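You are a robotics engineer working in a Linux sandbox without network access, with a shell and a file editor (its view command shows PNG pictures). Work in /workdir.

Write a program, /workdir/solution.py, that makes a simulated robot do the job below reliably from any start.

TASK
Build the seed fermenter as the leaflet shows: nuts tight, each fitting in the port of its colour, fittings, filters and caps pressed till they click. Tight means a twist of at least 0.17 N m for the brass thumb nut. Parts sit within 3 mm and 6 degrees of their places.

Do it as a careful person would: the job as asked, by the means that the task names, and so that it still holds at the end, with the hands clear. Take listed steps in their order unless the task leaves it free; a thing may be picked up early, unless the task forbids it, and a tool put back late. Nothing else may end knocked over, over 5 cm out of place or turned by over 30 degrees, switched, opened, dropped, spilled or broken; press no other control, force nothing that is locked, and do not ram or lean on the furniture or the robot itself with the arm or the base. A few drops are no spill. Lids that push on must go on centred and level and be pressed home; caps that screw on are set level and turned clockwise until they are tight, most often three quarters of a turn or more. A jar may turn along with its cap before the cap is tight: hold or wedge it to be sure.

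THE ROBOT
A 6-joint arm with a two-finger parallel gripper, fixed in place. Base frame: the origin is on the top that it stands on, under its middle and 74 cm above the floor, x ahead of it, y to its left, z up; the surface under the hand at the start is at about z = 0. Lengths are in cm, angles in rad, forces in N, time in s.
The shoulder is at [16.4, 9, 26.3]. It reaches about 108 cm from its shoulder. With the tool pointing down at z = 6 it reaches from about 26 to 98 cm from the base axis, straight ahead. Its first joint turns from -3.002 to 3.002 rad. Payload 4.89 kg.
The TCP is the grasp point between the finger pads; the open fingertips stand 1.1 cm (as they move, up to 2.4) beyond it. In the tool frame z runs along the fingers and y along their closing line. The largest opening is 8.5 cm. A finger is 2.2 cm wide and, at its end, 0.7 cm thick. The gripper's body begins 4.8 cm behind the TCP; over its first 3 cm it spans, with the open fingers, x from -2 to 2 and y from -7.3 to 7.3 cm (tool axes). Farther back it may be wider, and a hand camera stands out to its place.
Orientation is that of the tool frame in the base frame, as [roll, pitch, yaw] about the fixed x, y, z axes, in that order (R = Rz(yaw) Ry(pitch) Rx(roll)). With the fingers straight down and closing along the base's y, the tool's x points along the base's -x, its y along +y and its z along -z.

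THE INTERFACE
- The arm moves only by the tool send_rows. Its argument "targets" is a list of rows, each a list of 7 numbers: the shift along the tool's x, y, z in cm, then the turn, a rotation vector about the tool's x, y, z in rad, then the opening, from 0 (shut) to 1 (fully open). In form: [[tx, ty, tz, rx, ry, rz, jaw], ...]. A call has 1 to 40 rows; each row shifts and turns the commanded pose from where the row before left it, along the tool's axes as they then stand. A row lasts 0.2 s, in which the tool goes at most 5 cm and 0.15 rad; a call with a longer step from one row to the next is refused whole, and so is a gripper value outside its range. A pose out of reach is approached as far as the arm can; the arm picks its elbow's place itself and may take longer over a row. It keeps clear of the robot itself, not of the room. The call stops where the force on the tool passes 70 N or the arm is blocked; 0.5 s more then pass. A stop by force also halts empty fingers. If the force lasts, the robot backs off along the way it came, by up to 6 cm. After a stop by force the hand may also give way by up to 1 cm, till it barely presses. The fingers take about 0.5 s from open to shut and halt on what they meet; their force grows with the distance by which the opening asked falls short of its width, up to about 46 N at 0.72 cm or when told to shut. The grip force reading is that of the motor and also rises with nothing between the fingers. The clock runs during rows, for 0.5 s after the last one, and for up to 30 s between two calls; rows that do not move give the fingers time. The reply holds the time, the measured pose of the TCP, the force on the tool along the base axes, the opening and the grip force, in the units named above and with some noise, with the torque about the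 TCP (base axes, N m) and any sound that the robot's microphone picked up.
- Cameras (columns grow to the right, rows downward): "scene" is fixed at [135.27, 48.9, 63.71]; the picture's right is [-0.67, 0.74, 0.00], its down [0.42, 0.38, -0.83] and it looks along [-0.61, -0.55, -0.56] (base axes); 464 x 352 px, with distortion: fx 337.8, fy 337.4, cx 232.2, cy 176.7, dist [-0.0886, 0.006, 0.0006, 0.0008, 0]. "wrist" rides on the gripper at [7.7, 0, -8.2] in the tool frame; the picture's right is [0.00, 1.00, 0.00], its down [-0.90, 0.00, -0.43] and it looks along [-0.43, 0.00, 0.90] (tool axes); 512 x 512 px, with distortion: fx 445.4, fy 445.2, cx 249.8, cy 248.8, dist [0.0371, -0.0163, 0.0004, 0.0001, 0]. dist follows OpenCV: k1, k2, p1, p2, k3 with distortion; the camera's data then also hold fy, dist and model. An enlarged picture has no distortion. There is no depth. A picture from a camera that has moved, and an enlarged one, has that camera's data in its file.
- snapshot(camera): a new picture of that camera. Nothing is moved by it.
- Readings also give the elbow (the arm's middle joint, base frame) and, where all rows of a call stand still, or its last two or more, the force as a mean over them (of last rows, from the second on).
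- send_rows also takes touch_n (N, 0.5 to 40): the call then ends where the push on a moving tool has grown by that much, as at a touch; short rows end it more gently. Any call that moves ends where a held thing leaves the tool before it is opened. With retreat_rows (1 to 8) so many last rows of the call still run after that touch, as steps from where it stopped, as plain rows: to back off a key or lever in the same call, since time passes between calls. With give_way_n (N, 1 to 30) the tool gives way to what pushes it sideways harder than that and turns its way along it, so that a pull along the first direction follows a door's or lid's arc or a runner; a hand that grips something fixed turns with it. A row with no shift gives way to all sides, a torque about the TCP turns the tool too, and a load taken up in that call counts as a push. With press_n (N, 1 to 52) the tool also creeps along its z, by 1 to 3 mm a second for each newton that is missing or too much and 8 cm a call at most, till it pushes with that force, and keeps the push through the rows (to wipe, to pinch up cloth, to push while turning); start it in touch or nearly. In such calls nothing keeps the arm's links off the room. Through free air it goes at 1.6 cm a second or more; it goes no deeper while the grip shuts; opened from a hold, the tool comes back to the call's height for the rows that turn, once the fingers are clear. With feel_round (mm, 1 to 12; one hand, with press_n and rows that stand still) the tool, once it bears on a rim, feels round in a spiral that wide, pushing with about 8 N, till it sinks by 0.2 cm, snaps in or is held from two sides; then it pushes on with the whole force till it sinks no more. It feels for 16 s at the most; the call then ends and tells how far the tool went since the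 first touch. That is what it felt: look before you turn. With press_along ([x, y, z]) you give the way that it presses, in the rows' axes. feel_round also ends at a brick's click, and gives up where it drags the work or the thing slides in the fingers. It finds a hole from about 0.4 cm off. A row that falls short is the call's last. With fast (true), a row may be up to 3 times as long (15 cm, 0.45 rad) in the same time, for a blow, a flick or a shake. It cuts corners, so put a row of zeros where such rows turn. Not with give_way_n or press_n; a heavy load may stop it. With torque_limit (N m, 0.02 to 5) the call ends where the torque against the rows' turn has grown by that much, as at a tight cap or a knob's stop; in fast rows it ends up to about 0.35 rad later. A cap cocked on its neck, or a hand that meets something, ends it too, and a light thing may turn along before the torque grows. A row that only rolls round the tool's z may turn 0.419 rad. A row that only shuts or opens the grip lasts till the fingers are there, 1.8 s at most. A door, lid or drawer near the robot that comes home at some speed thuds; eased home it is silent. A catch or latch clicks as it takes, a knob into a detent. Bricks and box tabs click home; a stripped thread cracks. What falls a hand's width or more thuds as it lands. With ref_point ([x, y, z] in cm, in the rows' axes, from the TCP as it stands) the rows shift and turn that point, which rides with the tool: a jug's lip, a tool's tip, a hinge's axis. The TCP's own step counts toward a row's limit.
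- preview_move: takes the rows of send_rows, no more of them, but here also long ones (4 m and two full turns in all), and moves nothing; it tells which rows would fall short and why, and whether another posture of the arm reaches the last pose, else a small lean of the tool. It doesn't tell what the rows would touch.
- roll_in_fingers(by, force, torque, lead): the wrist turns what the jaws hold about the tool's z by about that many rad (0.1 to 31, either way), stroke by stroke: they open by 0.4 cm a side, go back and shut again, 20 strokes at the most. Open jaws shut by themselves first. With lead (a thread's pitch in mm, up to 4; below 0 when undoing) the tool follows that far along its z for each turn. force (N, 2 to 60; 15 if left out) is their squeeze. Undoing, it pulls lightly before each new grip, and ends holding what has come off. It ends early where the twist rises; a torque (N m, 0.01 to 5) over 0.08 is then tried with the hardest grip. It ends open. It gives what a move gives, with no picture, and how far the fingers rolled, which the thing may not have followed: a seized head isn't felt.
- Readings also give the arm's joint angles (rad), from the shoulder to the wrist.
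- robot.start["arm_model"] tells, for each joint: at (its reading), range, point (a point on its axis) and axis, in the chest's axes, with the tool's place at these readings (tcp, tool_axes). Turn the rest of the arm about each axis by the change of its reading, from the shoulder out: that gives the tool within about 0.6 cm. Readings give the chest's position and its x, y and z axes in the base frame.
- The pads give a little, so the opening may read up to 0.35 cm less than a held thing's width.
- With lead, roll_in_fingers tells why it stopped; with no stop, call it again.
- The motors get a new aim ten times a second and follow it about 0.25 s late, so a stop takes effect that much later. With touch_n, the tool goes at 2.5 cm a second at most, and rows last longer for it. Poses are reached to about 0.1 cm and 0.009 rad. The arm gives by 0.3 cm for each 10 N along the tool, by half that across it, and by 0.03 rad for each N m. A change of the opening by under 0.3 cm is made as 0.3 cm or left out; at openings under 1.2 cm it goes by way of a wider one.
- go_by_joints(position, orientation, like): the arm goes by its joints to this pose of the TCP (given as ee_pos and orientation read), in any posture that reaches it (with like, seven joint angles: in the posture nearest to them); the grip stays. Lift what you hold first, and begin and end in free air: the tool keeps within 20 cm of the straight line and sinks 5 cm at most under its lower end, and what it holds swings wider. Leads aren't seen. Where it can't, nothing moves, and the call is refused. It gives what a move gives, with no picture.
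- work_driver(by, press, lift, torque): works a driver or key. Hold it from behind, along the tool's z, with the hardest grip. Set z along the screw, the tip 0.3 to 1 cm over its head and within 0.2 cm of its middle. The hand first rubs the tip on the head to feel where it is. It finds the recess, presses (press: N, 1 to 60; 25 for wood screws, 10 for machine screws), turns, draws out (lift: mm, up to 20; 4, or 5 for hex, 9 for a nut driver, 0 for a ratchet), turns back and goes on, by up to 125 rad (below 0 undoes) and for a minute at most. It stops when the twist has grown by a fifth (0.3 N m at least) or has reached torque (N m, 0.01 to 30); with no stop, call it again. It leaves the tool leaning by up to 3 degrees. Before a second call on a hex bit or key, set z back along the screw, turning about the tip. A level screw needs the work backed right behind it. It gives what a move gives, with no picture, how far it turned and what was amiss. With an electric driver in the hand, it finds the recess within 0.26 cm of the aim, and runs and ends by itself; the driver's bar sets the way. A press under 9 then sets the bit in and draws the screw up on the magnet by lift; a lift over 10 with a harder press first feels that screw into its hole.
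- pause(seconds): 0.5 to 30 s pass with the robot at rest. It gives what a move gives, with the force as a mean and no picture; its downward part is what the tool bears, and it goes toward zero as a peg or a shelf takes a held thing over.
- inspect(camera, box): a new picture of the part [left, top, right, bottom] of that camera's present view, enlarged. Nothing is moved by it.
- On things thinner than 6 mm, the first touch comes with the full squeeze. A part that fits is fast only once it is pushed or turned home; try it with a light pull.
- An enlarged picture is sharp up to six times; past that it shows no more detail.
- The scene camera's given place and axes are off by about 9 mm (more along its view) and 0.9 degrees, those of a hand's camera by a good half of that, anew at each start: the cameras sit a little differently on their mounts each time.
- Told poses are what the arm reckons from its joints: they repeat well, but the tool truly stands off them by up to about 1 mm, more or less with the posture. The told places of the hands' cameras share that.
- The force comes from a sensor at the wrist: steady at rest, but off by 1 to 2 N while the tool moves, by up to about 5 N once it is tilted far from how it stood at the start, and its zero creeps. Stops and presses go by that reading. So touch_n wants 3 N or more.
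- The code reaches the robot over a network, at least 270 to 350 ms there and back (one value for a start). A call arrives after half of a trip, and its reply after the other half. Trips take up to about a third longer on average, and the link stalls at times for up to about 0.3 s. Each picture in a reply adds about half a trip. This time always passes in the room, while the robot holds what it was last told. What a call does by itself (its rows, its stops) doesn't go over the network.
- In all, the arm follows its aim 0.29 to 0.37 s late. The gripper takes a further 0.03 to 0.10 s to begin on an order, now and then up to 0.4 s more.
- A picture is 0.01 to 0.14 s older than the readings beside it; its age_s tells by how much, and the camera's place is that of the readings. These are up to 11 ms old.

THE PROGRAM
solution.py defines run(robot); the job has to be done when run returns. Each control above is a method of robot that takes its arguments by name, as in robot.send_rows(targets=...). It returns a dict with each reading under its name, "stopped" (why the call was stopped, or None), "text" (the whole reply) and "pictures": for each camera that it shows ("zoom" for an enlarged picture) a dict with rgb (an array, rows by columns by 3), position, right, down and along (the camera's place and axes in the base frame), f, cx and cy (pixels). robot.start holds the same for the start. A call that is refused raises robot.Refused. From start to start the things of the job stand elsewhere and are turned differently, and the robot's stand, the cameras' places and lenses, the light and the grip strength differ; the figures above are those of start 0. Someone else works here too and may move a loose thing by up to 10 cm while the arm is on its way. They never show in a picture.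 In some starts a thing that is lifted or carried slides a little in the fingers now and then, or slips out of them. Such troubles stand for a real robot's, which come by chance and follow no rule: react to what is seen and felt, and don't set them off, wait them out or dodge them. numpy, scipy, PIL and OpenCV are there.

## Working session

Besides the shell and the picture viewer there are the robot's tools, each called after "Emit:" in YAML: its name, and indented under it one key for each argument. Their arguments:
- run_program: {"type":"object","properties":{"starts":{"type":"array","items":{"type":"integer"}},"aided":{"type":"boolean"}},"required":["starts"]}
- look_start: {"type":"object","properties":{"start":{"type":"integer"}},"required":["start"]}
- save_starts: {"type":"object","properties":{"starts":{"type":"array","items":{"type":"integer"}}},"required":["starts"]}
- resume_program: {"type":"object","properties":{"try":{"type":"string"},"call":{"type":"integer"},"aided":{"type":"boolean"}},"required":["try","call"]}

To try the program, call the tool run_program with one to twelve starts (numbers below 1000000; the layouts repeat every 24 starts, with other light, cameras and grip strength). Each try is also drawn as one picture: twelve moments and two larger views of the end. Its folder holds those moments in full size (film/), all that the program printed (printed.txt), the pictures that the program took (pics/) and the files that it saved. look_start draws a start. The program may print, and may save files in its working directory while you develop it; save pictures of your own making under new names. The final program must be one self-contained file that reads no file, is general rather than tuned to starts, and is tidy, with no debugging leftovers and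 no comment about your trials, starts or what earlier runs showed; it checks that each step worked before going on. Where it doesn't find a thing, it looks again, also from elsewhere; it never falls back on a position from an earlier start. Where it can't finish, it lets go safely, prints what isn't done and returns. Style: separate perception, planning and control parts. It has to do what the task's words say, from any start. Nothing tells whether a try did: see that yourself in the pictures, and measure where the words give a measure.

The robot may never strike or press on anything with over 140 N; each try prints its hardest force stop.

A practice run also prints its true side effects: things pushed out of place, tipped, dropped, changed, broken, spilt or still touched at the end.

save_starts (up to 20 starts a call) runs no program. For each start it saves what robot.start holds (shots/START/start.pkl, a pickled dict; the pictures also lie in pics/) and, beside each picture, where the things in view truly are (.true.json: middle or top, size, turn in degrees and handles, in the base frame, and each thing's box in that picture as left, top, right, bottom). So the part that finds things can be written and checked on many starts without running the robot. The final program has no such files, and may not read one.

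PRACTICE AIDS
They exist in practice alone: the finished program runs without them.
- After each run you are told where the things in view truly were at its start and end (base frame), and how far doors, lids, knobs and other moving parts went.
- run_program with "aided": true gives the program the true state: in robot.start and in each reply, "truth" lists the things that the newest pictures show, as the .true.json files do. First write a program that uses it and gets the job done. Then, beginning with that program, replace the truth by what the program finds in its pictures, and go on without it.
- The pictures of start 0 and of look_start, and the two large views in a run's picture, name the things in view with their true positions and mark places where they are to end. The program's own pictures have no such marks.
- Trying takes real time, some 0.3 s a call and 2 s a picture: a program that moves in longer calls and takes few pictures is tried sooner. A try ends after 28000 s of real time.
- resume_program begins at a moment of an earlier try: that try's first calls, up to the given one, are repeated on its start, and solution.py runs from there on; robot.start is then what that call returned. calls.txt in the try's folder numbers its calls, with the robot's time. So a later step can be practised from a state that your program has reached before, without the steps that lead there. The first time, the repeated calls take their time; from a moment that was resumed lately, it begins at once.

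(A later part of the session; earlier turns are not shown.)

```bash
cd /workdir && cat src/p2_vision.py
```

```text
# ------------------------------------------------------------------------------------------------
# Perception
# ------------------------------------------------------------------------------------------------

GOOD_FIT, FAIR_FIT, SURE_FIT = 0.35, 0.5, 0.6  # shares of a shape's edges that a picture confirms
DEPTH_DOUBT = 3.0                              # how far off things may seem till the camera is calibrated
CAMERA_PITCH = np.radians(25.5)
# The wrist camera's nominal pose in the tool frame.
MOUNT = frame((7.69, 0, -8.16), turn((0, -CAMERA_PITCH, 0)) @ turn(np.pi / 2 * UP))
# For each colour: its hue and the spread of that in degrees, and its least saturation.
HUES = {'red': (3, 9, 0.45), 'orange': (21, 8, 0.45), 'beige': (34, 14, 0.15), 'brass': (42, 12, 0.3),
        'yellow': (47, 10, 0.5), 'green': (132, 25, 0.3), 'teal': (184, 20, 0.25), 'blue': (221, 16, 0.5),
        'purple': (268, 25, 0.25)}


def fingertip(opening):
    """How far the fingertips stand beyond the TCP at this opening."""
    return np.sqrt(5.75 ** 2 - (opening / 2 - 0.57) ** 2) - 3.3


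def ramp(value, low, high):
    return np.clip((value - low) / (high - low), 0, 1)


def tint(rgb, colour):
    """For each pixel, given as a multiple of the bench's colour, how much it looks like this colour, from 0 to 1."""
    hue, saturation, value = cv2.split(cv2.cvtColor(rgb.astype(np.float32), cv2.COLOR_RGB2HSV))
    if colour == 'white':
        return ramp(saturation, 0.25, 0.15) * ramp(value, 0.95, 1.2)
    if colour == 'steel':
        return ramp(saturation, 0.3, 0.18) * ramp(value, 0.3, 0.5)
    if colour == 'black':
        return ramp(value, 0.75, 0.45) * ramp(saturation * value, 0.14, 0.07)
    centre, spread, least = HUES[colour]
    return np.exp(-(wrap(hue - centre, 360) / spread) ** 4) * ramp(saturation, least - 0.08, least + 0.08)


def likeness(rgb, bench, colour):
    """The tint in a light that shows the bench as given. An overexposed channel may be brighter than it reads."""
    return np.maximum(tint(rgb / bench, colour), tint(np.where(rgb > 250, (330, 285, 285), rgb) / bench, colour))


def sample(image, at):
    at = at.astype(np.float32)
    return cv2.remap(image, at[..., 0], at[..., 1], cv2.INTER_LINEAR, borderMode=cv2.BORDER_CONSTANT)


def edge_tensor(rgb, blur):
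    """Edge power and its two parts by direction (cos 2a, sin 2a), and the power that mere grain reaches."""
    image = cv2.GaussianBlur(22 * np.sqrt(rgb.astype(np.float32) + 8), (0, 0), blur)
    gx, gy = cv2.Sobel(image, -1, 1, 0, scale=0.125), cv2.Sobel(image, -1, 0, 1, scale=0.125)
    xx, yy, xy = (gx * gx).mean(2), (gy * gy).mean(2), (gx * gy).mean(2)
    grain = max(9 * float(np.percentile((xx + yy)[::3, ::3], 40)), (1.2 / blur) ** 2)
    return np.dstack([xx + yy, xx - yy, 2 * xy]), grain


class View:
    """An undistorted picture of the wrist camera, with the tool's pose and opening when it was taken."""

    def __init__(self, picture, opening):
        self.rgb, self.opening = picture['rgb'], opening
        self.focal, self.centre = picture['f'], np.array([picture['cx'], picture['cy']])
        self.size = np.array(self.rgb.shape[1::-1])
        axes = Rotation.from_matrix(np.array([picture['right'], picture['down'], picture['along']]).T)
        self.tool = frame(picture['position'], axes.as_matrix()) @ inverse(MOUNT)
        self.tensors = {}

    def pixels(self, in_camera):
        return in_camera[..., :2] / np.maximum(in_camera[..., 2:], 0.1) * self.focal + self.centre

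    def tensor(self, blur):
        if blur not in self.tensors:
            self.tensors[blur] = edge_tensor(self.rgb, blur)
        return self.tensors[blur]

    def behind_fingers(self, in_tool, eye):
        """Which points, in the tool frame, the fingers hide from an eye at this place."""
        ray = in_tool - eye
        ray = np.where(abs(ray) < 1e-6, 1e-6, ray)
        half, tip = self.opening / 2, fingertip(self.opening)
        hidden = np.zeros(in_tool.shape[:-1], bool)
        for side in (1, -1):
            for x, outer, end in ((1.18, 1.2, tip + 0.08), (2.0, 3.2, tip - 3.4)):
                a = (np.array([-x, side * (half - 0.03), -8]) - eye) / ray
                b = (np.array([x, side * (half + outer), end]) - eye) / ray
                hidden |= np.minimum(a, b).max(-1) < np.minimum(np.maximum(a, b).min(-1), 1)
        return hidden


class Sight:
    """A shape's edges in one view.

    place(x) gives the shape's pose in the camera's frame for the unknowns x; veil tells which points, in
    that frame, something else hides.
    """

    def __init__(self, view, shape, place, veil):
        self.view, self.shape, self.place, self.veil = view, shape, place, veil
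        self.at = self.normal = self.double = self.scale = self.stretch = self.slope = None

    def linearise(self, x):
        """Projects the edges, and notes how they move with the unknowns. False if too few are in view."""
        pose, view = self.place(x), self.view
        eye = inverse(pose)[:3, 3]
        points, tangents = self.shape.edges(eye, 7 * norm(eye) / view.focal)
        seen = apply(pose, points)
        at = view.pixels(seen)
        keep = (at > 3).all(1) & (at < view.size - 4).all(1) & (seen[:, 2] > 1) & ~self.veil(seen)
        points, self.at, self.scale = points[keep], at[keep], view.focal / seen[keep, 2]
        along = view.pixels(apply(pose, points + 0.01 * tangents[keep])) - self.at
        self.normal = along[:, ::-1] * [1, -1] / np.maximum(norm(along, axis=1), 1e-9)[:, None]
        self.stretch = norm(along, axis=1) / (0.01 * self.scale)
        self.double = np.c_[self.normal[:, 0] ** 2 - self.normal[:, 1] ** 2, 2 * self.normal.prod(1)]
        self.slope = np.stack([(view.pixels(apply(self.place(x + step), points)) - self.at) / 1e-4
                               for step in 1e-4 * np.eye(len(x))], 2)
        return len(points) >= 10

    def pace(self):
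        """How far each edge point moves across its edge, in cm, for a unit of each unknown."""
        return np.einsum('ni,nik->nk', self.normal, self.slope) / self.scale[:, None]

    def agreement(self, steps, width):
        """For each of these steps of the unknowns, how well edges of the right direction lie within this width."""
        tensor, grain = self.view.tensor(1.2)
        field = tensor[..., 1:] / (tensor[..., :1] + grain)
        field = cv2.GaussianBlur(field, (0, 0), max(width * np.median(self.scale), 0.5))
        few = slice(None, None, len(self.at) * len(steps) // 500000 + 1)
        return np.concatenate([
            (sample(field, self.at[few] + np.einsum('nik,mk->mni', self.slope[few], part)) * self.double[few])
            .sum(2).mean(1) for part in np.array_split(steps, len(steps) // 2000 + 1)])

    def offsets(self, width):
        """From each edge point to the picture's best edge within about this width: its distance and its worth."""
        reach = max(2.5 * width * np.median(self.scale), 3)
        tensor, grain = self.view.tensor(1.2 if reach < 16 else 2.4)
        steps = np.linspace(-reach, reach, int(np.clip(3 * reach, 15, 61)))
        across = sample(tensor, self.at[:, None] + steps[None, :, None] * self.normal[:, None])
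        strength = np.sqrt(np.maximum((across[..., 1:] * self.double[:, None]).sum(2), 0))
        left, mid, right = strength[:, :-2], strength[:, 1:-1], strength[:, 2:]
        worth = np.where((mid >= left) & (mid > right), mid ** 2 / (across[:, 1:-1, 0] + grain), 0)
        best = np.argmax(worth * np.sqrt(mid) * np.exp(-0.5 * (2.5 * steps[1:-1] / reach) ** 2), 1)
        pick = np.arange(len(best)), best
        curve = np.minimum(left[pick] - 2 * mid[pick] + right[pick], -1e-6)
        pixels = (steps[1:-1][best]
                  + np.clip(0.5 * (left[pick] - right[pick]) / curve, -0.5, 0.5) * (steps[1] - steps[0]))
        return pixels / self.scale, ramp(worth[pick], 0.25, 0.75)


def search(sight, x, spans):
    """The best of ever finer grids of the unknowns round x; spans gives the half range of each."""
    x, spans = np.array(x, float), np.array(spans, float)
    count = 12 if np.count_nonzero(spans) < 4 else 6
    for _ in range(4):
        if not sight.linearise(x):
            break
        pace = np.maximum(np.sqrt((sight.pace() ** 2).mean(0)), 1e-6)
        width = max((spans * pace).max() / count, 0.02)
        axes = [np.linspace(-span, span, 2 * int(np.ceil(span * p / width)) + 1) for span, p in zip(spans, pace)]
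        steps = np.stack(np.meshgrid(*axes), -1).reshape(-1, len(x))
        x += steps[np.argmax(sight.agreement(steps, 0.7 * width))]
        if width < 0.035:
            break
        spans = np.minimum(spans, 2.5 * width / pace)
    return x


def refine(sights, x, spread, widths=(0.06, 0.04, 0.025, 0.015)):
    """Robust least squares on the edges' offsets, with the unknowns expected within spread of zero.

    Returns the unknowns and the share of the edges that the pictures confirm.
    """
    x, prior, quality = np.array(x, float), np.diag(1 / np.square(spread)), 0.0
    for width in widths:
        usable = [sight for sight in sights if sight.linearise(x)]
        if not usable:
            return x, 0.0
        pace = np.vstack([sight.pace() for sight in usable])
        gap, worth = np.hstack([sight.offsets(width) for sight in usable])
        limit = np.maximum(width, 1 / np.concatenate([sight.scale for sight in usable]))
        step = np.zeros(len(x))
        for _ in range(4):
            weight = worth / (1 + ((gap - pace @ step) / limit) ** 2) ** 2 / (3 * limit) ** 2
            step = np.linalg.solve(pace.T @ (pace * weight[:, None]) + prior, pace.T @ (weight * gap) - prior @ x)
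        x += step
        quality = float(np.mean(worth * (abs(gap - pace @ step) < 1.3 * limit)))
    return x, quality


class Eye:
    """The wrist camera: takes views and fits the parts' shapes to them."""

    CELL = 0.1  # of the grid on which the bench is searched

    def __init__(self, lens, arm):
        self.arm = arm
        self.focal, self.centre, self.size = lens['f'], np.array([lens['cx'], lens['cy']]), len(lens['rgb'])
        self.mount = MOUNT.copy()
        self.bench = 0.0
        self.bench_colour = np.full(3, 150.0)

    def camera(self, view):
        return view.tool @ self.mount

    def look(self, point=None, radius=None):
        """A view of this radius round the point, or of all that the camera sees."""
        box = [0, 0, self.size, self.size]
        if point is not None:
            x, y, depth = apply(inverse(self.arm.pose @ self.mount), point)
            depth = max(depth, 1.0)
            half = self.focal * radius / depth * (1 + (x * x + y * y) / depth ** 2)
            half = np.clip(half, self.size / 12, self.size / 2 - 1)
            centre = np.clip(self.centre + self.focal * np.array([x, y]) / depth, half, self.size - 1 - half)
            box = [int(v) for v in (*(centre - half), *(centre + half))]
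        view = View(self.arm.call('inspect', camera='wrist', box=box)['pictures']['zoom'], self.arm.opening)
        self.arm.correct(view.tool)
        return view

    def sees(self, view, point, radius):
        """Whether all within this radius of the point is in the view, clear of the fingers."""
        points = apply(inverse(self.camera(view)),
                       point + radius * np.array([(1, 0, 0), (-1, 0, 0), (0, 1, 0), (0, -1, 0)]))
        at = view.pixels(points)
        return (at > 0).all() and (at < view.size).all() and not self.veil(view, ())(points).any()

    def note_bench(self, view):
        """Learns in what colour the light shows the bench, which fills most of this view."""
        pixels = view.rgb[::4, ::4].reshape(-1, 3).astype(float)
        grey = pixels[(np.ptp(pixels, axis=1) < 0.25 * pixels.max(1)) & (pixels.max(1) > 50)]
        self.bench_colour = np.median(grey if len(grey) > 100 else pixels, 0)

    def veil(self, view, others):
        """A test for points in the camera's frame: do the fingers or these other things hide them?"""
        frames = [(thing.kind, inverse(thing.pose) @ self.camera(view)) for thing in others if thing.pose is not None]

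        def hidden(points):
            result = view.behind_fingers(apply(self.mount, points), self.mount[:3, 3])
            for kind, into in frames:
                result |= kind.shape.hides(apply(into, points), into[:3, 3], 0.03)
            return result
        return hidden

    def fit(self, shape, pose, views, spread, spans=None, others=(), axes=np.eye(3), pivot=None,
            widths=(0.06, 0.04, 0.025, 0.015)):
        """Fits the shape, starting from this pose. Returns its pose and the share of its edges that was found.

        spread tells how far it may be off, spans how far to search: three shifts and three turns along these axes.
        """
        free = np.flatnonzero(spread)

        def posed(x):
            change = np.zeros(6)
            change[free] = x
            return moved(pose, axes @ change[:3], axes @ change[3:], pivot)

        def sight(view):
            into = inverse(self.camera(view))
            return Sight(view, shape, lambda x: into @ posed(x), self.veil(view, others))

        sights = [sight(view) for view in views]
        x = np.zeros(len(free)) if spans is None else search(sights[0], np.zeros(len(free)), np.array(spans)[free])
        x, quality = refine(sights, x, np.array(spread)[free], widths)
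        return posed(x), quality

    def fit_held(self, kind, view, held):
        """Fits a part between the fingers, starting from this pose in the tool frame.

        One view hardly tells how far off a thing is, so the fit that needs the least sliding is preferred:
        none, then sliding by its weight, then any.
        """
        start, pivot, across = view.tool @ held, apply(view.tool, (0, 0, 1.8)), view.tool[:3, 1]
        axes = np.c_[unit(np.cross(across, UP)), across, np.cross(unit(np.cross(across, UP)), across)]
        spin = bool(kind.period) or start[2, 2] < 0.95

        def fit(pose, spread, spans, doubt):
            pose, quality = self.fit(kind.whole or kind.shape, pose, [view], spread, spans, (), axes, pivot)
            return quality - doubt, pose, quality

        fits = [fit(start, (0.05, 0.03, 0.08, 0.01 if kind.wall else 0.003, 0.03, 0.02 * spin), None, 0)]
        if fits[0][0] < SURE_FIT:
            sags = np.sign(held[1, 3]) * np.array([0, -0.2, -0.4, -0.6]) if kind.wall else [0]
            spins = np.arange(-4, 5) * 0.3 / kind.radius if kind.period else [0]
            turns = (0.3 if kind.wall else 0.005, 0.3, 0.1 * spin)
            for sag, pitch, angle in product(sags, (0, -0.3, 0.3), spins):
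                other = moved(start, spin=axes @ (sag, pitch, 0), pivot=pivot) @ upright((0, 0, 0), angle)
                fits += [fit(other, (0.03, 0.05, 1, *turns), (0.1, 0, 0.8, 0.1 * bool(kind.wall), 0.17, 0), 0.05),
                         fit(other, (1, 0.05, 1, *turns), (0.8, 0, 0.8, 0, 0.17, 0), 0.15)]
        return max(fits, key=lambda fit: fit[0])[1:]

    def stood_up(self, pose, view, height):
        """The pose upright, moved along the line of sight to this height."""
        eye = self.camera(view)[:3, 3]
        return upright(eye + (pose[:3, 3] - eye) * (height - eye[2]) / (pose[2, 3] - eye[2]), yaw_of(pose))

    def orient(self, kind, pose, view, others):
        """The pose, turned about its axis as the view best shows it."""
        into = inverse(self.camera(view))
        sight = Sight(view, kind.shape, lambda x: into @ pose @ upright((0, 0, 0), x[0]), self.veil(view, others))
        steps = np.linspace(-0.09, 0.09, 13)[:, None]
        scores = [(score, yaw + step[0]) for yaw in np.arange(0, kind.period, 0.18) if sight.linearise(np.array([yaw]))
                  for score, step in zip(sight.agreement(steps, 0.08), steps)]
        return pose @ upright((0, 0, 0), max(scores, default=(0, 0))[1])

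    def key(self, kind, pose, views):
        """Of the three turns at which a part with three studs or holes nearly fits, the one that the views bear out."""
        def best(starts, spans=None):
            poses = [self.fit(kind.shape, start, views, (2, 2, 1, 0.003, 0.003, 0.2), spans,
                              widths=(0.2, 0.1, 0.06, 0.04))[0] for start in starts]
            return max([pose] + poses, key=lambda other: self.evidence(kind.shape, other, views, ()))

        for span in (2.5, 0.5):
            pose = best([pose @ upright((0, 0, 0), angle) for angle in np.radians([0, 120, 240])],
                        (span, span, 0, 0, 0, 0.2))
            pose = best([self.orient(kind, pose, view, ()) for view in views[:3]])
        return pose

    def sight_axes(self, view, point):
        """Axes whose z runs along the view's line of sight through the point."""
        return turn(-lean_of(frame(axes=np.outer(unit(point - self.camera(view)[:3, 3]), UP))))

    def evidence(self, shape, pose, views, others):
        """How much more of the shape's edges these views bear out than chance would."""
        total = 0.0
        for view in views:
            sight = Sight(view, shape, lambda x, view=view: inverse(self.camera(view)) @ pose, self.veil(view, others))
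            if sight.linearise(np.zeros(1)):
                gap, worth = sight.offsets(0.03)
                total += (worth * (abs(gap) < np.maximum(0.035, 1.3 / sight.scale)) - GOOD_FIT) @ sight.stretch
        return total

    def attitudes(self, kind, point, view, others):
        """Poses at any lean that fit the view with the part's heart near the point; the best come first."""
        shape, axes, span = kind.whole or kind.shape, self.sight_axes(view, point), min(0.3 + 0.5 * kind.size, 2)
        leans = np.arange(0, 76, 15) if kind.radius > 3 else np.arange(0, kind.most_lean + 1, 30)
        spins = np.arange(0, np.pi / 3 if kind is PLATE else kind.period or 0.1, 0.36)
        starts = [frame(point, turn((*polar(lean, toward), 0))) @ upright((0, 0, 0), spin) @ frame(-kind.heart)
                  for lean, spin in product(np.radians(leans), spins)
                  for toward in np.linspace(0, 2 * np.pi, int(16 * np.sin(lean)) + 1, endpoint=False)]
        poses = [self.fit(shape, start, [view], (2, 2, 0.5, 0.15, 0.15, 0.3), (span, span, 0, 0, 0, 0.2), others,
                          axes, point, (0.1, 0.06, 0.04))[0] for start in starts]
        return sorted(poses, key=lambda pose: -self.evidence(shape, pose, [view], others))

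    def strays(self, view, kind, others):
        """Lines of sight, likeliest first, to things of the kind's colour that stand out from what is around them."""
        camera = self.camera(view)
        size = kind.radius * view.focal * -camera[2, 2] / (camera[2, 3] - self.bench)
        around = cv2.medianBlur(view.rgb, min(int(3 * size) + 10, 127) * 2 + 1) + 20.0
        weight = ramp((abs(view.rgb + 20.0 - around) / around).max(2), 0.06, 0.25).astype(np.float32)
        weight *= likeness(view.rgb, self.bench_colour, kind.colour)
        for other in others:
            known = np.zeros(weight.shape, np.uint8)
            corners = view.pixels(apply(inverse(camera) @ other.pose, other.kind.skin[:, :3]))
            cv2.fillConvexPoly(known, cv2.convexHull(np.clip(corners, -3000, 3000).astype(np.int32)), 1)
            own = 0.2 if other.kind.radius > 3 else likeness(view.rgb, self.bench_colour, other.kind.colour)
            weight *= 1 - cv2.dilate(known, np.ones((5, 5))) * (0.6 + 0.35 * own)
        score = cv2.GaussianBlur(weight, (0, 0), 0.75 * size)
        peaks = np.argwhere((score >= cv2.dilate(score, np.ones((2 * int(size) + 1,) * 2))) & (score > 0.06))
        return [camera[:3, :3] @ unit(np.r_[(peak[::-1] - view.centre) / view.focal, 1])
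                for peak in sorted(peaks, key=lambda peak: -score[tuple(peak)])]

    def along_sight(self, view, point, span):
        """Places on the line of sight through the point, as far as span before and behind it."""
        depths = 1.5 * np.arange(-int(span / 1.5), int(span / 1.5) + 1)
        return point + np.outer(depths, unit(point - self.camera(view)[:3, 3]))

    def locate(self, thing, view, span):
        """Fits a thing to one view, in which it may seem as far as span from its pose, also in depth."""
        fits = [self.fit(thing.kind.shape, frame(place, thing.pose[:3, :3]), [view], (3, 3, 1, 0.02, 0.02, 0.1),
                         (span, span, 0, 0, 0, 0.05), widths=(0.2, 0.1, 0.06, 0.04, 0.025))
                for place in self.along_sight(view, thing.pose[:3, 3], span)]
        return max(fits, key=lambda fit: fit[1])

    def calibrate(self, sightings, span):
        """Finds how the camera truly sits on the hand, from (thing, views) seen from several sides.

        The things may be as far as span from their poses. Returns their true poses and the quality of the fit.
        """
        def posed(index, x):
            change = x[6 + 4 * index:]
            return moved(sightings[index][0].pose, change[:3], change[3] * UP)

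        def mounted(x):
            return self.mount @ frame(x[:3], turn(x[3:6]))

        def sight(index, view):
            return Sight(view, sightings[index][0].kind.shape,
                         lambda x: inverse(view.tool @ mounted(x)) @ posed(index, x), self.veil(view, ()))

        def bearings(pose, marks):
            points = apply(pose, marks)
            return 1000 * (points[:, :2] / points[:, 2:]).ravel()

        spread = np.array([0.5, 0.5, 1] + [0.015] * 3 + [1, 1, 0.5, 0.1] * len(sightings))
        rows, gaps = [], []
        for index, (thing, views) in enumerate(sightings):
            marks = np.array([(x, y, z) for x, y, z, _ in thing.kind.shape.circles])
            fits = [self.locate(thing, view, span) for view in views]
            for view, (pose, quality) in zip(views, fits):
                if quality > 0.7 * max(fit[1] for fit in fits):
                    place = sight(index, view).place
                    start = bearings(place(0 * spread), marks)
                    rows.append(np.array([(bearings(place(step), marks) - start) / 1e-4
                                          for step in 1e-4 * np.eye(len(spread))]).T)
                    gaps.append(bearings(inverse(self.camera(view)) @ pose, marks) - start)
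        if len(rows) < 4:
            raise Trouble('too few good views to calibrate the camera')
        pace = np.vstack(rows)
        x = np.linalg.solve(pace.T @ pace + np.diag(1 / spread ** 2), pace.T @ np.concatenate(gaps))
        x, quality = refine([sight(index, view) for index, (_, views) in enumerate(sightings) for view in views],
                            x, spread, (0.08, 0.05, 0.03, 0.02, 0.015))
        poses = [posed(index, x) for index in range(len(sightings))]
        self.mount = mounted(x)
        return poses, quality

    def colour_share(self, view, pose, patch, colour, others=()):
        """How much of a ring-shaped patch (inner radius, outer radius, height) at this pose has the colour."""
        inner, outer, height = patch
        radii, angles = np.meshgrid(np.linspace(inner, outer, 7)[1:-1], np.linspace(0, 6.2, 32))
        points = apply(inverse(self.camera(view)) @ pose, np.c_[(*polar(radii.ravel(), angles.ravel()),
                                                                 np.full(radii.size, height))])
        at = view.pixels(points)
        seen = (at > 0).all(1) & (at < view.size - 1).all(1) & ~self.veil(view, others)(points)
        if seen.sum() < 10:
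            return 0.0
        pixels = sample(view.rgb, at[None, seen])
        glare = (pixels.max(2) > 245) & (colour != 'white')
        return float(np.average(likeness(pixels, self.bench_colour, colour), weights=np.where(glare, 0.05, 1)))

    def plan_view(self, view, grid, height):
        """The picture as if seen from straight above, true to scale at this height, and where it is valid."""
        points = apply(inverse(self.camera(view)), np.dstack([grid, np.full(grid.shape[:2], height)]))
        at = view.pixels(points)
        valid = (at > 1).all(2) & (at < view.size - 2).all(2) & (points[..., 2] > 1)
        return sample(view.rgb, at), cv2.erode(valid.astype(np.float32), np.ones((5, 5)))

    def footprint(self, view):
        """A grid of the places (x, y) on the bench that the view covers."""
        camera = self.camera(view)
        corners = np.array([(0, 0), (1, 0), (0, 1), (1, 1)]) * view.size
        rays = np.c_[(corners - view.centre) / view.focal, np.ones(4)] @ camera[:3, :3].T
        ends = camera[:2, 3] + rays[:, :2] * ((camera[2, 3] - self.bench) / np.maximum(-rays[:, 2], 0.75))[:, None]
        low, high = np.minimum(ends.min(0), camera[:2, 3]), np.maximum(ends.max(0), camera[:2, 3])
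        return np.dstack(np.meshgrid(np.arange(low[0], high[0], self.CELL), np.arange(low[1], high[1], self.CELL)))

    def spot(self, view, kind, foot, count=12):
        """The likeliest places in the view for a part of this kind that stands upright at this height."""
        grid = self.footprint(view)

        def disc(radius):
            steps = np.arange(-int(radius / self.CELL) - 3, int(radius / self.CELL) + 4) * self.CELL
            x, y = np.meshgrid(steps, steps)
            return np.hypot(x, y), np.arctan2(y, x)

        def spread_over(image, kernel):
            return cv2.filter2D(image, cv2.CV_32F, kernel.astype(np.float32), borderType=cv2.BORDER_CONSTANT)

        edges = 0
        for radius, height in kind.signs:
            rgb, valid = self.plan_view(view, grid, foot + height)
            tensor, _ = edge_tensor(rgb, 0.7)
            field = tensor[..., 1:] / (tensor[..., :1] + 16) * valid[..., None]
            far, angle = disc(radius)
            ring = np.exp(-0.5 * ((far - radius) / (0.06 + 0.015 * radius)) ** 2)
            ring /= ring.sum() * len(kind.signs)
            edges += spread_over(field[..., 0], ring * np.cos(2 * angle))
            edges += spread_over(field[..., 1], ring * np.sin(2 * angle))
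        inner, outer, height = kind.patch
        rgb, valid = self.plan_view(view, grid, foot + height)
        far, _ = disc(outer)
        face = (far >= inner) & (far <= outer)
        colour = spread_over(likeness(rgb, self.bench_colour, kind.colour) * valid, face / face.sum())
        score = (np.maximum(edges, 0) + 0.1) * colour
        peaks = np.argwhere((score >= cv2.dilate(score, np.ones((15, 15)))) & (score > 0.22))
        peaks = sorted(peaks, key=lambda peak: -score[tuple(peak)])[:count]
        return [np.r_[grid[row, column], foot] for row, column in peaks]
```

```bash
cd /workdir && cat src/p3_plan.py
```

```text
# ------------------------------------------------------------------------------------------------
# Planning
# ------------------------------------------------------------------------------------------------

UPPER_ARM, FOREARM, SIDESTEP, WRIST, HAND = 42.5, 39.2, 13.4, 10.0, 24.2  # the arm's links
DOWNWARD = np.diag([-1.0, 1.0, -1.0])  # the axes of a tool that points straight down
PLAY = 0.6                             # between each open finger and the part that it is to take
LEAST_ROOM = 0.15                      # between the hand at work and all else
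APPROACH, HOVER = 5.0, 3.0             # heights from which the hand comes down on a part, and a part on its seat
DRAG = 4.0                             # how far a part that cannot be taken is drawn at a time
EASY_REACH = 102.0                     # from the first joint's axis, within which a part can be taken
RELOCATION = 16                        # the cost of laying a fallen part elsewhere without standing it up
MID_BENCH, BENCH_EDGE = np.array([70.0, 0.0, 0.0]), 21.0
YAWS = np.radians(np.arange(0, 360, 5))
TILTS = np.radians([0, 5, -5, 10, -10, 15, -15, 20, 24, 28, 31, 34, 37, 40, 43, 46, 50])


def heading(yaw, tilt=0.0):
    """The axes of a tool that points down, turned by yaw and then tilted toward its camera's side."""
    return turn(yaw * UP) @ turn((0, tilt, 0)) @ DOWNWARD


def holding(kind, yaw, tilt, wall):
    """The tool's pose in a part's frame, holding it with this yaw and tilt, this far beside its axis.

    The less of the part there is to grip, the nearer to its axis the lower corner of a tilted pad is kept.
    """
    axes, sine, cosine = heading(yaw, tilt), abs(np.sin(tilt)), np.cos(tilt)
    corner = min(1.1 * (cosine - sine), max(0.15 * (kind.waist[1] - kind.grip) * cosine / max(sine, 1e-6), 0.3))
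    tips = turn(yaw * UP) @ (np.sign(tilt) * (corner - 1.1 * cosine), wall, kind.grip + 1.1 * sine)
    return frame(tips - fingertip(kind.width) * axes[:, 2], axes)


def pad_corners(pose, width):
    """The two corners of the fingertips, midway between the fingers."""
    return apply(pose, [(x, 0, fingertip(width)) for x in (-1.1, 1.1)])


def is_pinch(pose, width, floor):
    """Whether the fingers, at this pose of the tool, close on a level line and clear of the floor."""
    return abs(pose[2, 1]) < 0.07 and pad_corners(pose, width)[:, 2].min() > floor + 0.12


def pinches(thing, yaw, tilt):
    """Tool poses with this yaw and tilt that pinch a fallen thing, each with the length of waist between the pads."""
    kind, axes, floor = thing.kind, heading(yaw, tilt), thing.lowest
    waist = apply(thing.pose, np.outer(np.linspace(*kind.waist, 31), UP))
    for aside, deep in product(np.arange(-1.5, 1.6, 0.25), np.arange(-0.25, 1.3, 0.25)):
        pose = frame(waist.mean(0) + axes @ (aside, 0, deep - fingertip(kind.width)), axes)
        x, _, z = apply(inverse(pose), waist).T
        length = np.ptp(kind.waist) * np.mean((abs(x) < 1.05) * ramp(fingertip(kind.width) - z, 0, 0.45))
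        is_clear = kind.is_plain or apply(inverse(thing.pose), pad_corners(pose, kind.width))[:, 2].min() > kind.grip
        if length > 0.22 and is_clear and is_pinch(pose, kind.width, floor):
            yield pose, length


def upturns(thing):
    """Ways to turn a fallen thing upright, or else nearer to that, or just to lay it elsewhere.

    Each is a cost, the tool's pose in the thing's frame, and the thing's new pose with its heart over the origin.
    """
    kind, axis = thing.kind, thing.pose[:3, 2]
    yaws = YAWS[::6] if abs(axis[2]) > 0.997 else np.arctan2(axis[1], axis[0]) + np.array([0, np.pi])
    for yaw, tilt in product(yaws, np.radians(np.arange(-45, 61, 5))):
        options, lean = list(pinches(thing, yaw, tilt)), np.arctan2(axis[:2] @ polar(1, yaw), axis[2])
        leans_left = {lean: RELOCATION, 0: 0}
        if not kind.rest:
            leans_left.update({left: 4 * abs(left) for left in (0.15, -0.15, 0.3, -0.3) if abs(left) < abs(lean)})
        if abs(lean) > 1.9:
            leans_left.update({left: 8 + abs(left) for left in (1.1, -1.1, 1.45, -1.45, 1.75, -1.75)})
        for left, price in leans_left.items():
            swing, hangs = wrap(left - lean), kind.rest and not left
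            if not options or not -0.8 < tilt + swing < 1.05 + 0.3 * bool(hangs):
                continue
            axes = turn((0, swing, 0)) @ turn(-yaw * UP) @ thing.pose[:3, :3]
            axes = axes if left else turn(lean_of(frame(axes=axes))) @ axes
            pose = frame(-axes @ kind.heart * (1, 1, 0), axes)
            pose[2, 3] = 0 if hangs else -Thing(kind, pose).lowest
            ways = []
            for tool, length in options:
                grasp = inverse(thing.pose) @ tool
                drop = max((0.5 if hangs else 0.1) - pad_corners(pose @ grasp, kind.width)[:, 2].min(), 0)
                cost = price + 3 * max(1.6 - length, 0) ** 2 + 4 * drop + 0.5 * (tilt ** 2 + (tilt + swing) ** 2)
                ways += [(cost, grasp, moved(pose, drop * UP))] * int(drop <= (0 if hangs else 0.6))
            yield from sorted(ways, key=lambda way: way[0])[:1]


def beads(a, b, radius, count):
    """Balls (x, y, z, radius) in a row."""
    return np.c_[np.linspace(a, b, count), np.full(count, radius)]


def hand_balls(opening):
    """Balls that fill the finger pads, and balls that fill the rest of the hand, in the tool frame."""
    half, tip = opening / 2, fingertip(opening)
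    pads, rest = [], [beads((0, 0, -10.6), (0, 0, -HAND - 3), 4.6, 8), beads((8.2, 0, -9.3), (4, 0, -13), 2.4, 4)]
    for side in (1, -1):
        rest.append(beads((-4.6, 0.8 * side, -9.6), (-4.6, 0.8 * side, -11.6), 1.6, 2))
        pads += [beads((x, side * (half + 0.38), tip - 0.36), (x, side * (half + 0.38), tip - 3.5), 0.42, 7)
                 for x in (-0.78, -0.26, 0.26, 0.78)]
        knuckle = 5.6 + 0.07 * opening
        for x in (-0.8, 0.8):
            links = [(x, side * (half + 0.7), tip - 3.2), (x, side * (half + 2.5), tip - 5.1),
                     (x, side * knuckle, -6.6)]
            rest += [beads(links[0], links[1], 0.7, 4), beads(links[1], links[2], 0.8, 6),
                     beads(links[2], (x, side * 3, -8.6), 1.2, 3),
                     beads((1.5 * x, side * (half + 0.8), tip - 4.5), (1.5 * x, side * 1.3, -7.8), 0.8, 6)]
    return np.vstack(pads), np.vstack(rest)


def carried(pose, balls):
    return np.c_[apply(pose, balls[:, :3]), balls[:, 3]]


def gap_between(balls, others):
    return (cdist(balls[:, :3], others[:, :3]) - balls[:, 3:] - others[:, 3]).min()


class Linkage:
    """The arm's kinematics, with its elbow up and its wrist as at the start."""

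    def __init__(self, start):
        model = start['arm_model']
        self.base = np.add(start['chest position'], model['point'][0])
        self.limits = np.delete(model['range'], 2, 0) + [0.04, -0.04]
        self.limits[0, 0], self.limits[2, 0] = -1.6, 0.14

    def chain(self, joints):
        """The tool's pose at these joint angles, and balls that fill the forearm, the wrist and the trunk."""
        ahead, left = np.r_[polar(1, joints[0]), 0], np.r_[polar(1, joints[0] + np.pi / 2), 0]
        pitch = joints[1] + joints[2] - joints[3]
        upper, fore, up, out = (np.sin(angle) * ahead + np.cos(angle) * UP
                                for angle in (joints[1], joints[1] + joints[2], pitch, pitch + np.pi / 2))
        elbow = self.base + UPPER_ARM * upper
        wrist = elbow + FOREARM * fore
        corner = wrist + SIDESTEP * left
        z = np.cos(joints[4]) * left - np.sin(joints[4]) * up
        x = -np.cos(joints[5]) * out - np.sin(joints[5]) * np.cross(z, out)
        return (frame(corner + WRIST * out + HAND * z, np.c_[x, np.cross(z, x), z]),
                np.vstack([beads(elbow, wrist, 4.6, 20), beads(elbow, elbow + 14 * left, 7.0, 3)]),
                np.vstack([beads(wrist - 2 * left, corner, 4.8, 7),
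                           beads(corner - 2 * out, corner + WRIST * out, 4.8, 6)]),
                np.vstack([beads(self.base * (1, 1, 0), self.base + 2 * UP, 8.0, 8),
                           beads(self.base, self.base + 16 * left, 7.0, 5),
                           beads(self.base + 14 * left, elbow + 14 * left, 6.0, 12)]))

    def solve(self, pose, strict=True):
        """The joint angles for this pose; None if it is out of reach, unless the nearest ones will do."""
        x, z = pose[:3, 0], pose[:3, 2]
        centre = pose[:3, 3] - HAND * z - self.base
        swing = np.arctan2(centre[1], centre[0]) - np.arcsin(min(SIDESTEP / np.hypot(*centre[:2]), 1))
        ahead, left = np.r_[polar(1, swing), 0], np.r_[polar(1, swing + np.pi / 2), 0]
        out = unit(np.cross(z, left))
        far, high = (centre - WRIST * out) @ ahead, (centre - WRIST * out)[2]
        bend = np.arccos(np.clip((far ** 2 + high ** 2 - UPPER_ARM ** 2 - FOREARM ** 2)
                                 / (2 * UPPER_ARM * FOREARM), -1, 1))
        lean = np.arctan2(far, high) - np.arctan2(FOREARM * np.sin(bend), UPPER_ARM + FOREARM * np.cos(bend))
        joints = np.array([swing, lean, bend, lean + bend - np.arctan2(-out[2], out @ ahead), np.arccos(z @ left),
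                           np.arctan2(-x @ np.cross(z, out), -x @ out)])
        within = (joints >= self.limits[:, 0]).all() and (joints <= self.limits[:, 1]).all()
        return joints if within or not strict else None


class Planner:
    """Chooses poses and paths that are in reach and clear of the things and of the furniture."""

    def __init__(self, linkage, things):
        self.linkage, self.things = linkage, things
        self.hands = {}

    def gap_to_things(self, balls, ignore=()):
        return min((thing.gaps(balls).min() for thing in self.things if thing.pose is not None and thing not in ignore),
                   default=np.inf)

    @staticmethod
    def gap_to_furniture(balls):
        """The bench lies under the work; the pegboard and the leaflet's sloping stand are to the right of it."""
        x, y, z, radius = balls.T
        leaflet = np.max([68 - x, 0.87 * (y + 19 + 0.55 * z), z - 30], 0)
        return (np.min([z, y + 43, leaflet], 0) - radius).min()

    def is_on_bench(self, point):
        return (22 < point[0] < 124 and point[1] < BENCH_EDGE
                and self.gap_to_furniture(np.array([(*point[:2], 1, 0)])) > 0)

    def room(self, joints, opening, ignore=(), load=None):
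        """The least gap between the arm, with its load (thing, pose in the tool frame), and all else."""
        opening = round(opening, 1)
        if opening not in self.hands:
            self.hands[opening] = hand_balls(opening)
        pose, forearm, wrist, trunk = self.linkage.chain(joints)
        pads, hand = (carried(pose, balls) for balls in self.hands[opening])
        if load:
            thing, held = load
            hand, ignore = np.vstack([hand, carried(pose @ held, thing.kind.skin)]), (thing, *ignore)
        balls = np.vstack([forearm, wrist, hand])
        return min(self.gap_to_things(np.vstack([balls, pads]), ignore), self.gap_to_furniture(balls),
                   (pads[:, 2] - pads[:, 3]).min() + 0.6,
                   gap_between(np.vstack([wrist, hand]), trunk) - 1.5, gap_between(hand, forearm) - 3.1)

    def room_over(self, pose, heights, opening, ignore=()):
        """The least gap with the tool at these heights over the pose; negative where one is out of reach."""
        solutions = [self.linkage.solve(moved(pose, height * UP)) for height in heights]
        if any(joints is None for joints in solutions) or np.ptp([joints[5] for joints in solutions]) > 1:
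            return -1.0
        return min(self.room(joints, opening, ignore) for joints in solutions)

    def rise(self, pose, height, back=0.0):
        """Joint angles on the way from the pose up to this height, with the tool drawn in toward the base if need be.

        The tool first backs out this far along its axis.
        """
        inward = unit((self.linkage.base - pose[:3, 3]) * [1, 1, 0])
        own, pose = self.linkage.solve(pose, strict=False), pose @ frame(-back * UP)
        way, climb = [own], max(height - pose[2, 3], 0)
        for up in np.linspace(0, climb, int(np.ceil(climb / 4)) + 1)[0 if back else 1:]:
            for drawn in np.arange(0, 20, 1.0):
                joints = self.linkage.solve(moved(pose, up * UP + drawn * inward), strict=False)
                if joints[2] >= min(self.linkage.limits[2, 0], own[2]):
                    break
            way.append(np.r_[joints[:5], own[5]])
        return way

    def rows(self, first, last):
        """How many rows a move between these joint angles takes."""
        poses = [self.linkage.chain(joints)[0] for joints in np.linspace(first, last, 6)]
        paces = [max(norm((b - a)[:3, 3]) / 4.3, norm(turn_between(a, b)) / 0.14) for a, b in zip(poses, poses[1:])]
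        return int(np.ceil(5 * max(paces) - 0.05))

    def route(self, start, goal, opening, load=None):
        """Poses that lead from the start to the goal, over the top of whatever is between them."""
        first, last = self.linkage.solve(start, strict=False), self.linkage.solve(goal)
        if last is None:
            raise Trouble('a pose is out of reach')
        at_ends = min(self.room(first, opening, load=load), self.room(last, opening, load=load))
        lowest = min(start[2, 3], goal[2, 3])
        if norm((goal - start)[:2, 3]) > 14:
            tops = [thing.highest for thing in self.things
                    if thing.pose is not None and not (load and thing is load[0])]
            hanging = apply(load[1], load[0].kind.bottom * UP)[2] if load else 0
            lowest = max(tops + [STUD_TOP]) + max(hanging, 2.4) + 2.5
        detour = np.r_[self.linkage.solve(frame(MID_BENCH + (-10, 0, 34), DOWNWARD))[:5], (first[5] + last[5]) / 2]

        def path(corners):
            return [joints for a, b in zip(corners, corners[1:])
                    for joints in np.linspace(a, b, 2 * self.rows(a, b) + 1)[1:]]

        def is_clear(corners, wanted):
            return all(self.room(joints, opening, load=load) >= min(wanted, at_ends - 0.15) for joints in path(corners))

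        def way_out(pose, height, wanted):
            """As much as is clear of a way up, for a hand that cannot rise straight to the height."""
            ways = [self.rise(pose, height, back) for back in (0, 4, 8)]
            ways = [way[:1 + [*map(is_clear, zip(way, way[1:]), repeat(wanted)), False].index(False)] for way in ways]
            return max(ways, key=lambda way: self.linkage.chain(way[-1])[0][2, 3])

        for is_plain, via, wanted, height in product((True, False), ([], [detour]), (1.5, 0.6, 0.1),
                                                     lowest + np.arange(0, 24, 3)):
            up, down = (self.rise(pose, height) if is_plain else way_out(pose, height, wanted)
                        for pose in (start, goal))
            corners = up + via + down[::-1]
            if is_clear(corners, wanted):
                return [self.linkage.chain(joints)[0] for joints in path(corners)[1:-1:2]] + [goal]
        raise Trouble('there is no clear way')

    def viewpoint(self, point, distance, yaw, slant, opening, load=None):
        """A clear pose from which the camera looks at the point, with about this yaw and slant from the vertical."""
        yaw_changes = sorted(np.radians(np.arange(-180, 180, 20)), key=abs)
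        for farther, yaw_change, slant_change in product((0, 1, 2), yaw_changes, (0, -0.2, -0.4, 0.2, 0.45)):
            axes = heading(yaw + yaw_change, CAMERA_PITCH - slant - slant_change - 0.2 * farther)
            pose = frame(point - axes @ apply(MOUNT, (0, 0, distance + 5 * farther)), axes)
            joints = self.linkage.solve(pose)
            is_off_base = norm((pose[:3, 3] - self.linkage.base)[:2]) > 22
            if joints is not None and is_off_base and self.room(joints, opening, load=load) > 2:
                return pose
        raise Trouble('there is no place to look from')

    def rate(self, pose, heights, opening, ignore):
        """The wrist's roll at this pose, and a cost that grows as room or reach run short at these heights over it."""
        joints = self.linkage.solve(pose)
        room = -1.0 if joints is None else self.room_over(pose, heights, opening, ignore)
        if room < LEAST_ROOM:
            return 0.0, np.inf
        return joints[5], 3 * max(1 - room, 0) + 4 * max(0.4 - joints[2], 0) + 3 * max(abs(joints[5]) - 2.8, 0)

    def stance(self, point, opening, ignore, roll):
        """The roomiest pose that points the tool straight down at the point; roll is the wrist's present one."""
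        poses = [frame(point, heading(yaw)) for yaw in YAWS]
        rolls, costs = np.array([self.rate(pose, (0, 2), opening, ignore) for pose in poses]).T
        if costs.min() == np.inf:
            raise Trouble('there is no room for the hand')
        return poses[np.argmin(costs + 0.3 * abs(rolls - roll))]

    def grasp(self, thing, goal, heights, roll):
        """Chooses how to hold a thing from its top, so that it can go to the goal.

        heights are those over the goal that the tool must pass; roll is the wrist's present one.
        Returns the tool's pose in the thing's frame and the turn that the thing gets at the goal, or None.
        """
        kind, opening = thing.kind, thing.kind.width + 2 * PLAY
        spins = YAWS[None, :] - YAWS[:, None]
        unfit = np.where(abs(wrap(spins, kind.period or YAWS[1])) < 0.01, 0, np.inf)
        lifts = (0, 2.5, max(APPROACH, 1.5 - kind.bottom))
        chosen, lowest, floor = None, np.inf, thing.lowest
        for tilt, wall in product(TILTS, {kind.wall, -kind.wall}):
            price = 1.5 * bool(tilt) + 6 * abs(tilt)
            if price >= lowest:
                continue
            grasps = [holding(kind, yaw, tilt, wall) for yaw in YAWS]
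            rolls, costs = np.array([self.rate(thing.pose @ grasp, lifts, opening, (thing,))
                                     if is_pinch(thing.pose @ grasp, kind.width, floor) else (0, np.inf)
                                     for grasp in grasps]).T
            if price + costs.min() < lowest:
                ends, more = np.array([self.rate(goal @ grasp, heights, opening, (thing,)) for grasp in grasps]).T
                total = (price + (costs + 0.1 * abs(rolls - roll))[:, None] + more
                         + 0.1 * abs(ends - rolls[:, None]) + unfit)
                best = np.unravel_index(total.argmin(), total.shape)
                if total[best] < lowest:
                    chosen, lowest = (grasps[best[0]], spins[best]), total[best]
        return chosen

    def free_places(self, thing, bench):
        """Places well back from the edge with the most room round them, the nearer to the thing the better."""
        places = np.array([(x, y, bench) for x in np.arange(44, 95, 5.0) for y in np.arange(-10, 11, 5.0)])
        room = [min(self.gap_to_things(beads(place + UP, place + 8 * UP, 0, 2), (thing,)),
                    BENCH_EDGE - 6 - place[1], 12) for place in places]
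        return places[np.argsort(0.04 * norm(places - thing.middle, axis=1) - room)[:6]]

    def can_lie(self, thing, pose):
        """Whether the thing, in this pose, would be well on the bench and clear of the others."""
        skin = carried(pose, thing.kind.skin)
        return skin[:, 1].max() < BENCH_EDGE - 3 and self.gap_to_things(skin, (thing,)) > 1

    def can_rest(self, thing, bench):
        """Whether the thing, in its pose, would neither float nor sink into the bench or another part."""
        kind = thing.kind
        skin, heart = carried(thing.pose, kind.skin), carried(thing.pose, np.array([(kind.wall, 0, kind.heart[2], 0)]))
        racks = [other for other in self.things if other.kind is RACK]
        is_apart = self.gap_to_things(heart, racks) > 0.2 and thing.lowest > bench - 0.42
        return is_apart and min(self.gap_to_things(skin), thing.lowest - bench) < 1

    def resting_place(self, thing, held, pose, bench):
        """Where to put down a thing that is held like this: in the pose, if the hand has room there, or else nearby."""
        places = [pose[:3, 3] * (1, 1, 0)] + list(self.free_places(thing, bench)) * (not Thing(thing.kind, pose).hangs)
        for place, yaw in product(places, sorted(wrap(YAWS[::3]), key=abs)):
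            other = moved(pose, (place - pose[:3, 3]) * (1, 1, 0), yaw * UP)
            if self.room_over(other @ inverse(held), (0.3, HOVER), thing.kind.width + 0.8, (thing,)) > 0:
                return other
        return pose

    def pulls(self, thing):
        """The place on a thing's top by which to draw it, and the best few shifts to where there is room and reach."""
        skin = carried(thing.pose, thing.kind.skin)
        top = skin[skin[:, 2] > thing.highest - 0.2, :3].mean(0)
        top += thing.kind.wall * unit((MID_BENCH - top) * (1, 1, 0)) * (not thing.leans)

        def merit(shift):
            hand = beads(top + shift, top + shift + 8 * UP, 0, 5)
            way = np.vstack([skin + np.r_[share * shift + 0.3 * UP, 0] for share in (0.25, 0.5, 1)])
            room = min(self.gap_to_things(hand, (thing,)), self.gap_to_furniture(hand + (0, 0, 8, 0)), 8)
            beyond = max(norm((thing.middle + shift - self.linkage.base)[:2]) - EASY_REACH, 0)
            return (room - 0.2 * norm(top + shift - MID_BENCH) - 2 * beyond
                    + 10 * min(self.gap_to_things(way, (thing,)), 0))

        return top, sorted((np.r_[polar(DRAG, angle), 0] for angle in YAWS[::4]), key=merit, reverse=True)[:4]

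    def drag(self, thing):
        """Chooses how the shut fingers draw a thing over the bench: from behind it, or by its top.

        Returns the tool's pose at the start and its shift from there, or None.
        """
        top, shifts = self.pulls(thing)

        def behind(shift):
            line = beads(*[(*(top - far * unit(shift))[:2], thing.lowest + 0.9) for far in (0, 14)], 0, 57)
            return line[np.argmax(thing.gaps(line) > 1.5), :3]

        for shift in shifts:
            for point, ignore in [(behind(shift), ())] * bool(thing.leans) + [(top, (thing,))]:
                poses = [frame(point - heading(yaw, tilt) @ (-np.sign(tilt), 0, fingertip(0)), heading(yaw, tilt))
                         for yaw, tilt in product(YAWS[::3], np.radians(np.arange(-24, 70, 8)))]
                costs = [self.rate(pose, (0, 2), 0, ignore)[1] + self.rate(moved(pose, shift), (0, 2), 0, (thing,))[1]
                         + 2 * (1 + pose[2, 2]) for pose in poses]
                if min(costs) < np.inf:
                    return poses[np.argmin(costs)], shift
        return None

    def rake(self, thing, load):
        """Chooses how the end of a long fitting in the hand gets behind a thing, to draw it over the bench.

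        Returns the tool's pose at the start and its shift from there, or None.
        """
        (rod, held), (top, shifts) = load, self.pulls(thing)
        shaft = carried(held, beads((rod.kind.bottom + 0.2) * UP, (0, 0, 0), 0.6, 20))
        for shift, tilt, roll in product(shifts, np.radians(np.arange(5, 68, 3)), (0.7, -0.7, 1.2, -1.2)):
            axes = heading(np.arctan2(shift[1], shift[0]), tilt) @ turn(roll * UP)
            pose = frame(np.r_[top[:2], thing.lowest + 0.85] - axes @ shaft[0, :3], axes)
            while thing.gaps(carried(pose, shaft)).min() < 0.15:
                pose = moved(pose, -0.1 * unit(shift))
            ends = [self.rate(end, (0, HOVER), rod.kind.width, (rod,)) for end in (pose, moved(pose, shift))]
            if (all(abs(wrist) < 2.8 and cost < np.inf for wrist, cost in ends)
                    and self.gap_to_things(carried(pose, shaft), (rod,)) > 0):
                return pose, shift
        return None

    def upturn(self, thing, bench):
        """Chooses how to pick up a fallen thing, and where to stand it, hang it up or lay it across the arm's reach.

        Returns the tool's pose in the thing's frame and the thing's new pose, or None.
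        """
        kind, opening = thing.kind, thing.kind.width + 2 * PLAY
        lifts, free = (0, 2.5, max(APPROACH, 1.5 - kind.bottom)), self.free_places(thing, bench)
        ways, chosen, lowest = sorted(upturns(thing), key=lambda way: way[0]), None, np.inf
        for price, grasp, pose in ways:
            if price >= lowest:
                break
            next_grasps = [way[1] for way in ways[:4] if way[0] < RELOCATION <= price]
            price += self.rate(thing.pose @ grasp, lifts[:2], opening, (thing,))[1]
            hangs = kind.rest and not Thing(kind, pose).leans
            for place, yaw in product([thing.slot[:3, 3]] if hangs else free, YAWS[::3 if hangs else 6]):
                goal = upright(place, yaw) @ pose
                cost = price + 3 * abs(goal[:2, 2] @ unit(place[:2])) * (not next_grasps)
                if cost + 0.3 < lowest and (hangs or self.can_lie(thing, goal)):
                    cost += self.rate(goal @ grasp, lifts, opening, (thing,))[1]
                    if next_grasps and cost < lowest:
                        cost += min(self.rate(goal @ other, lifts[:2], opening + 1, (thing,))[1]
                                    for other in next_grasps)
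                    if cost < lowest:
                        chosen, lowest = (grasp, goal), cost
        return chosen
```

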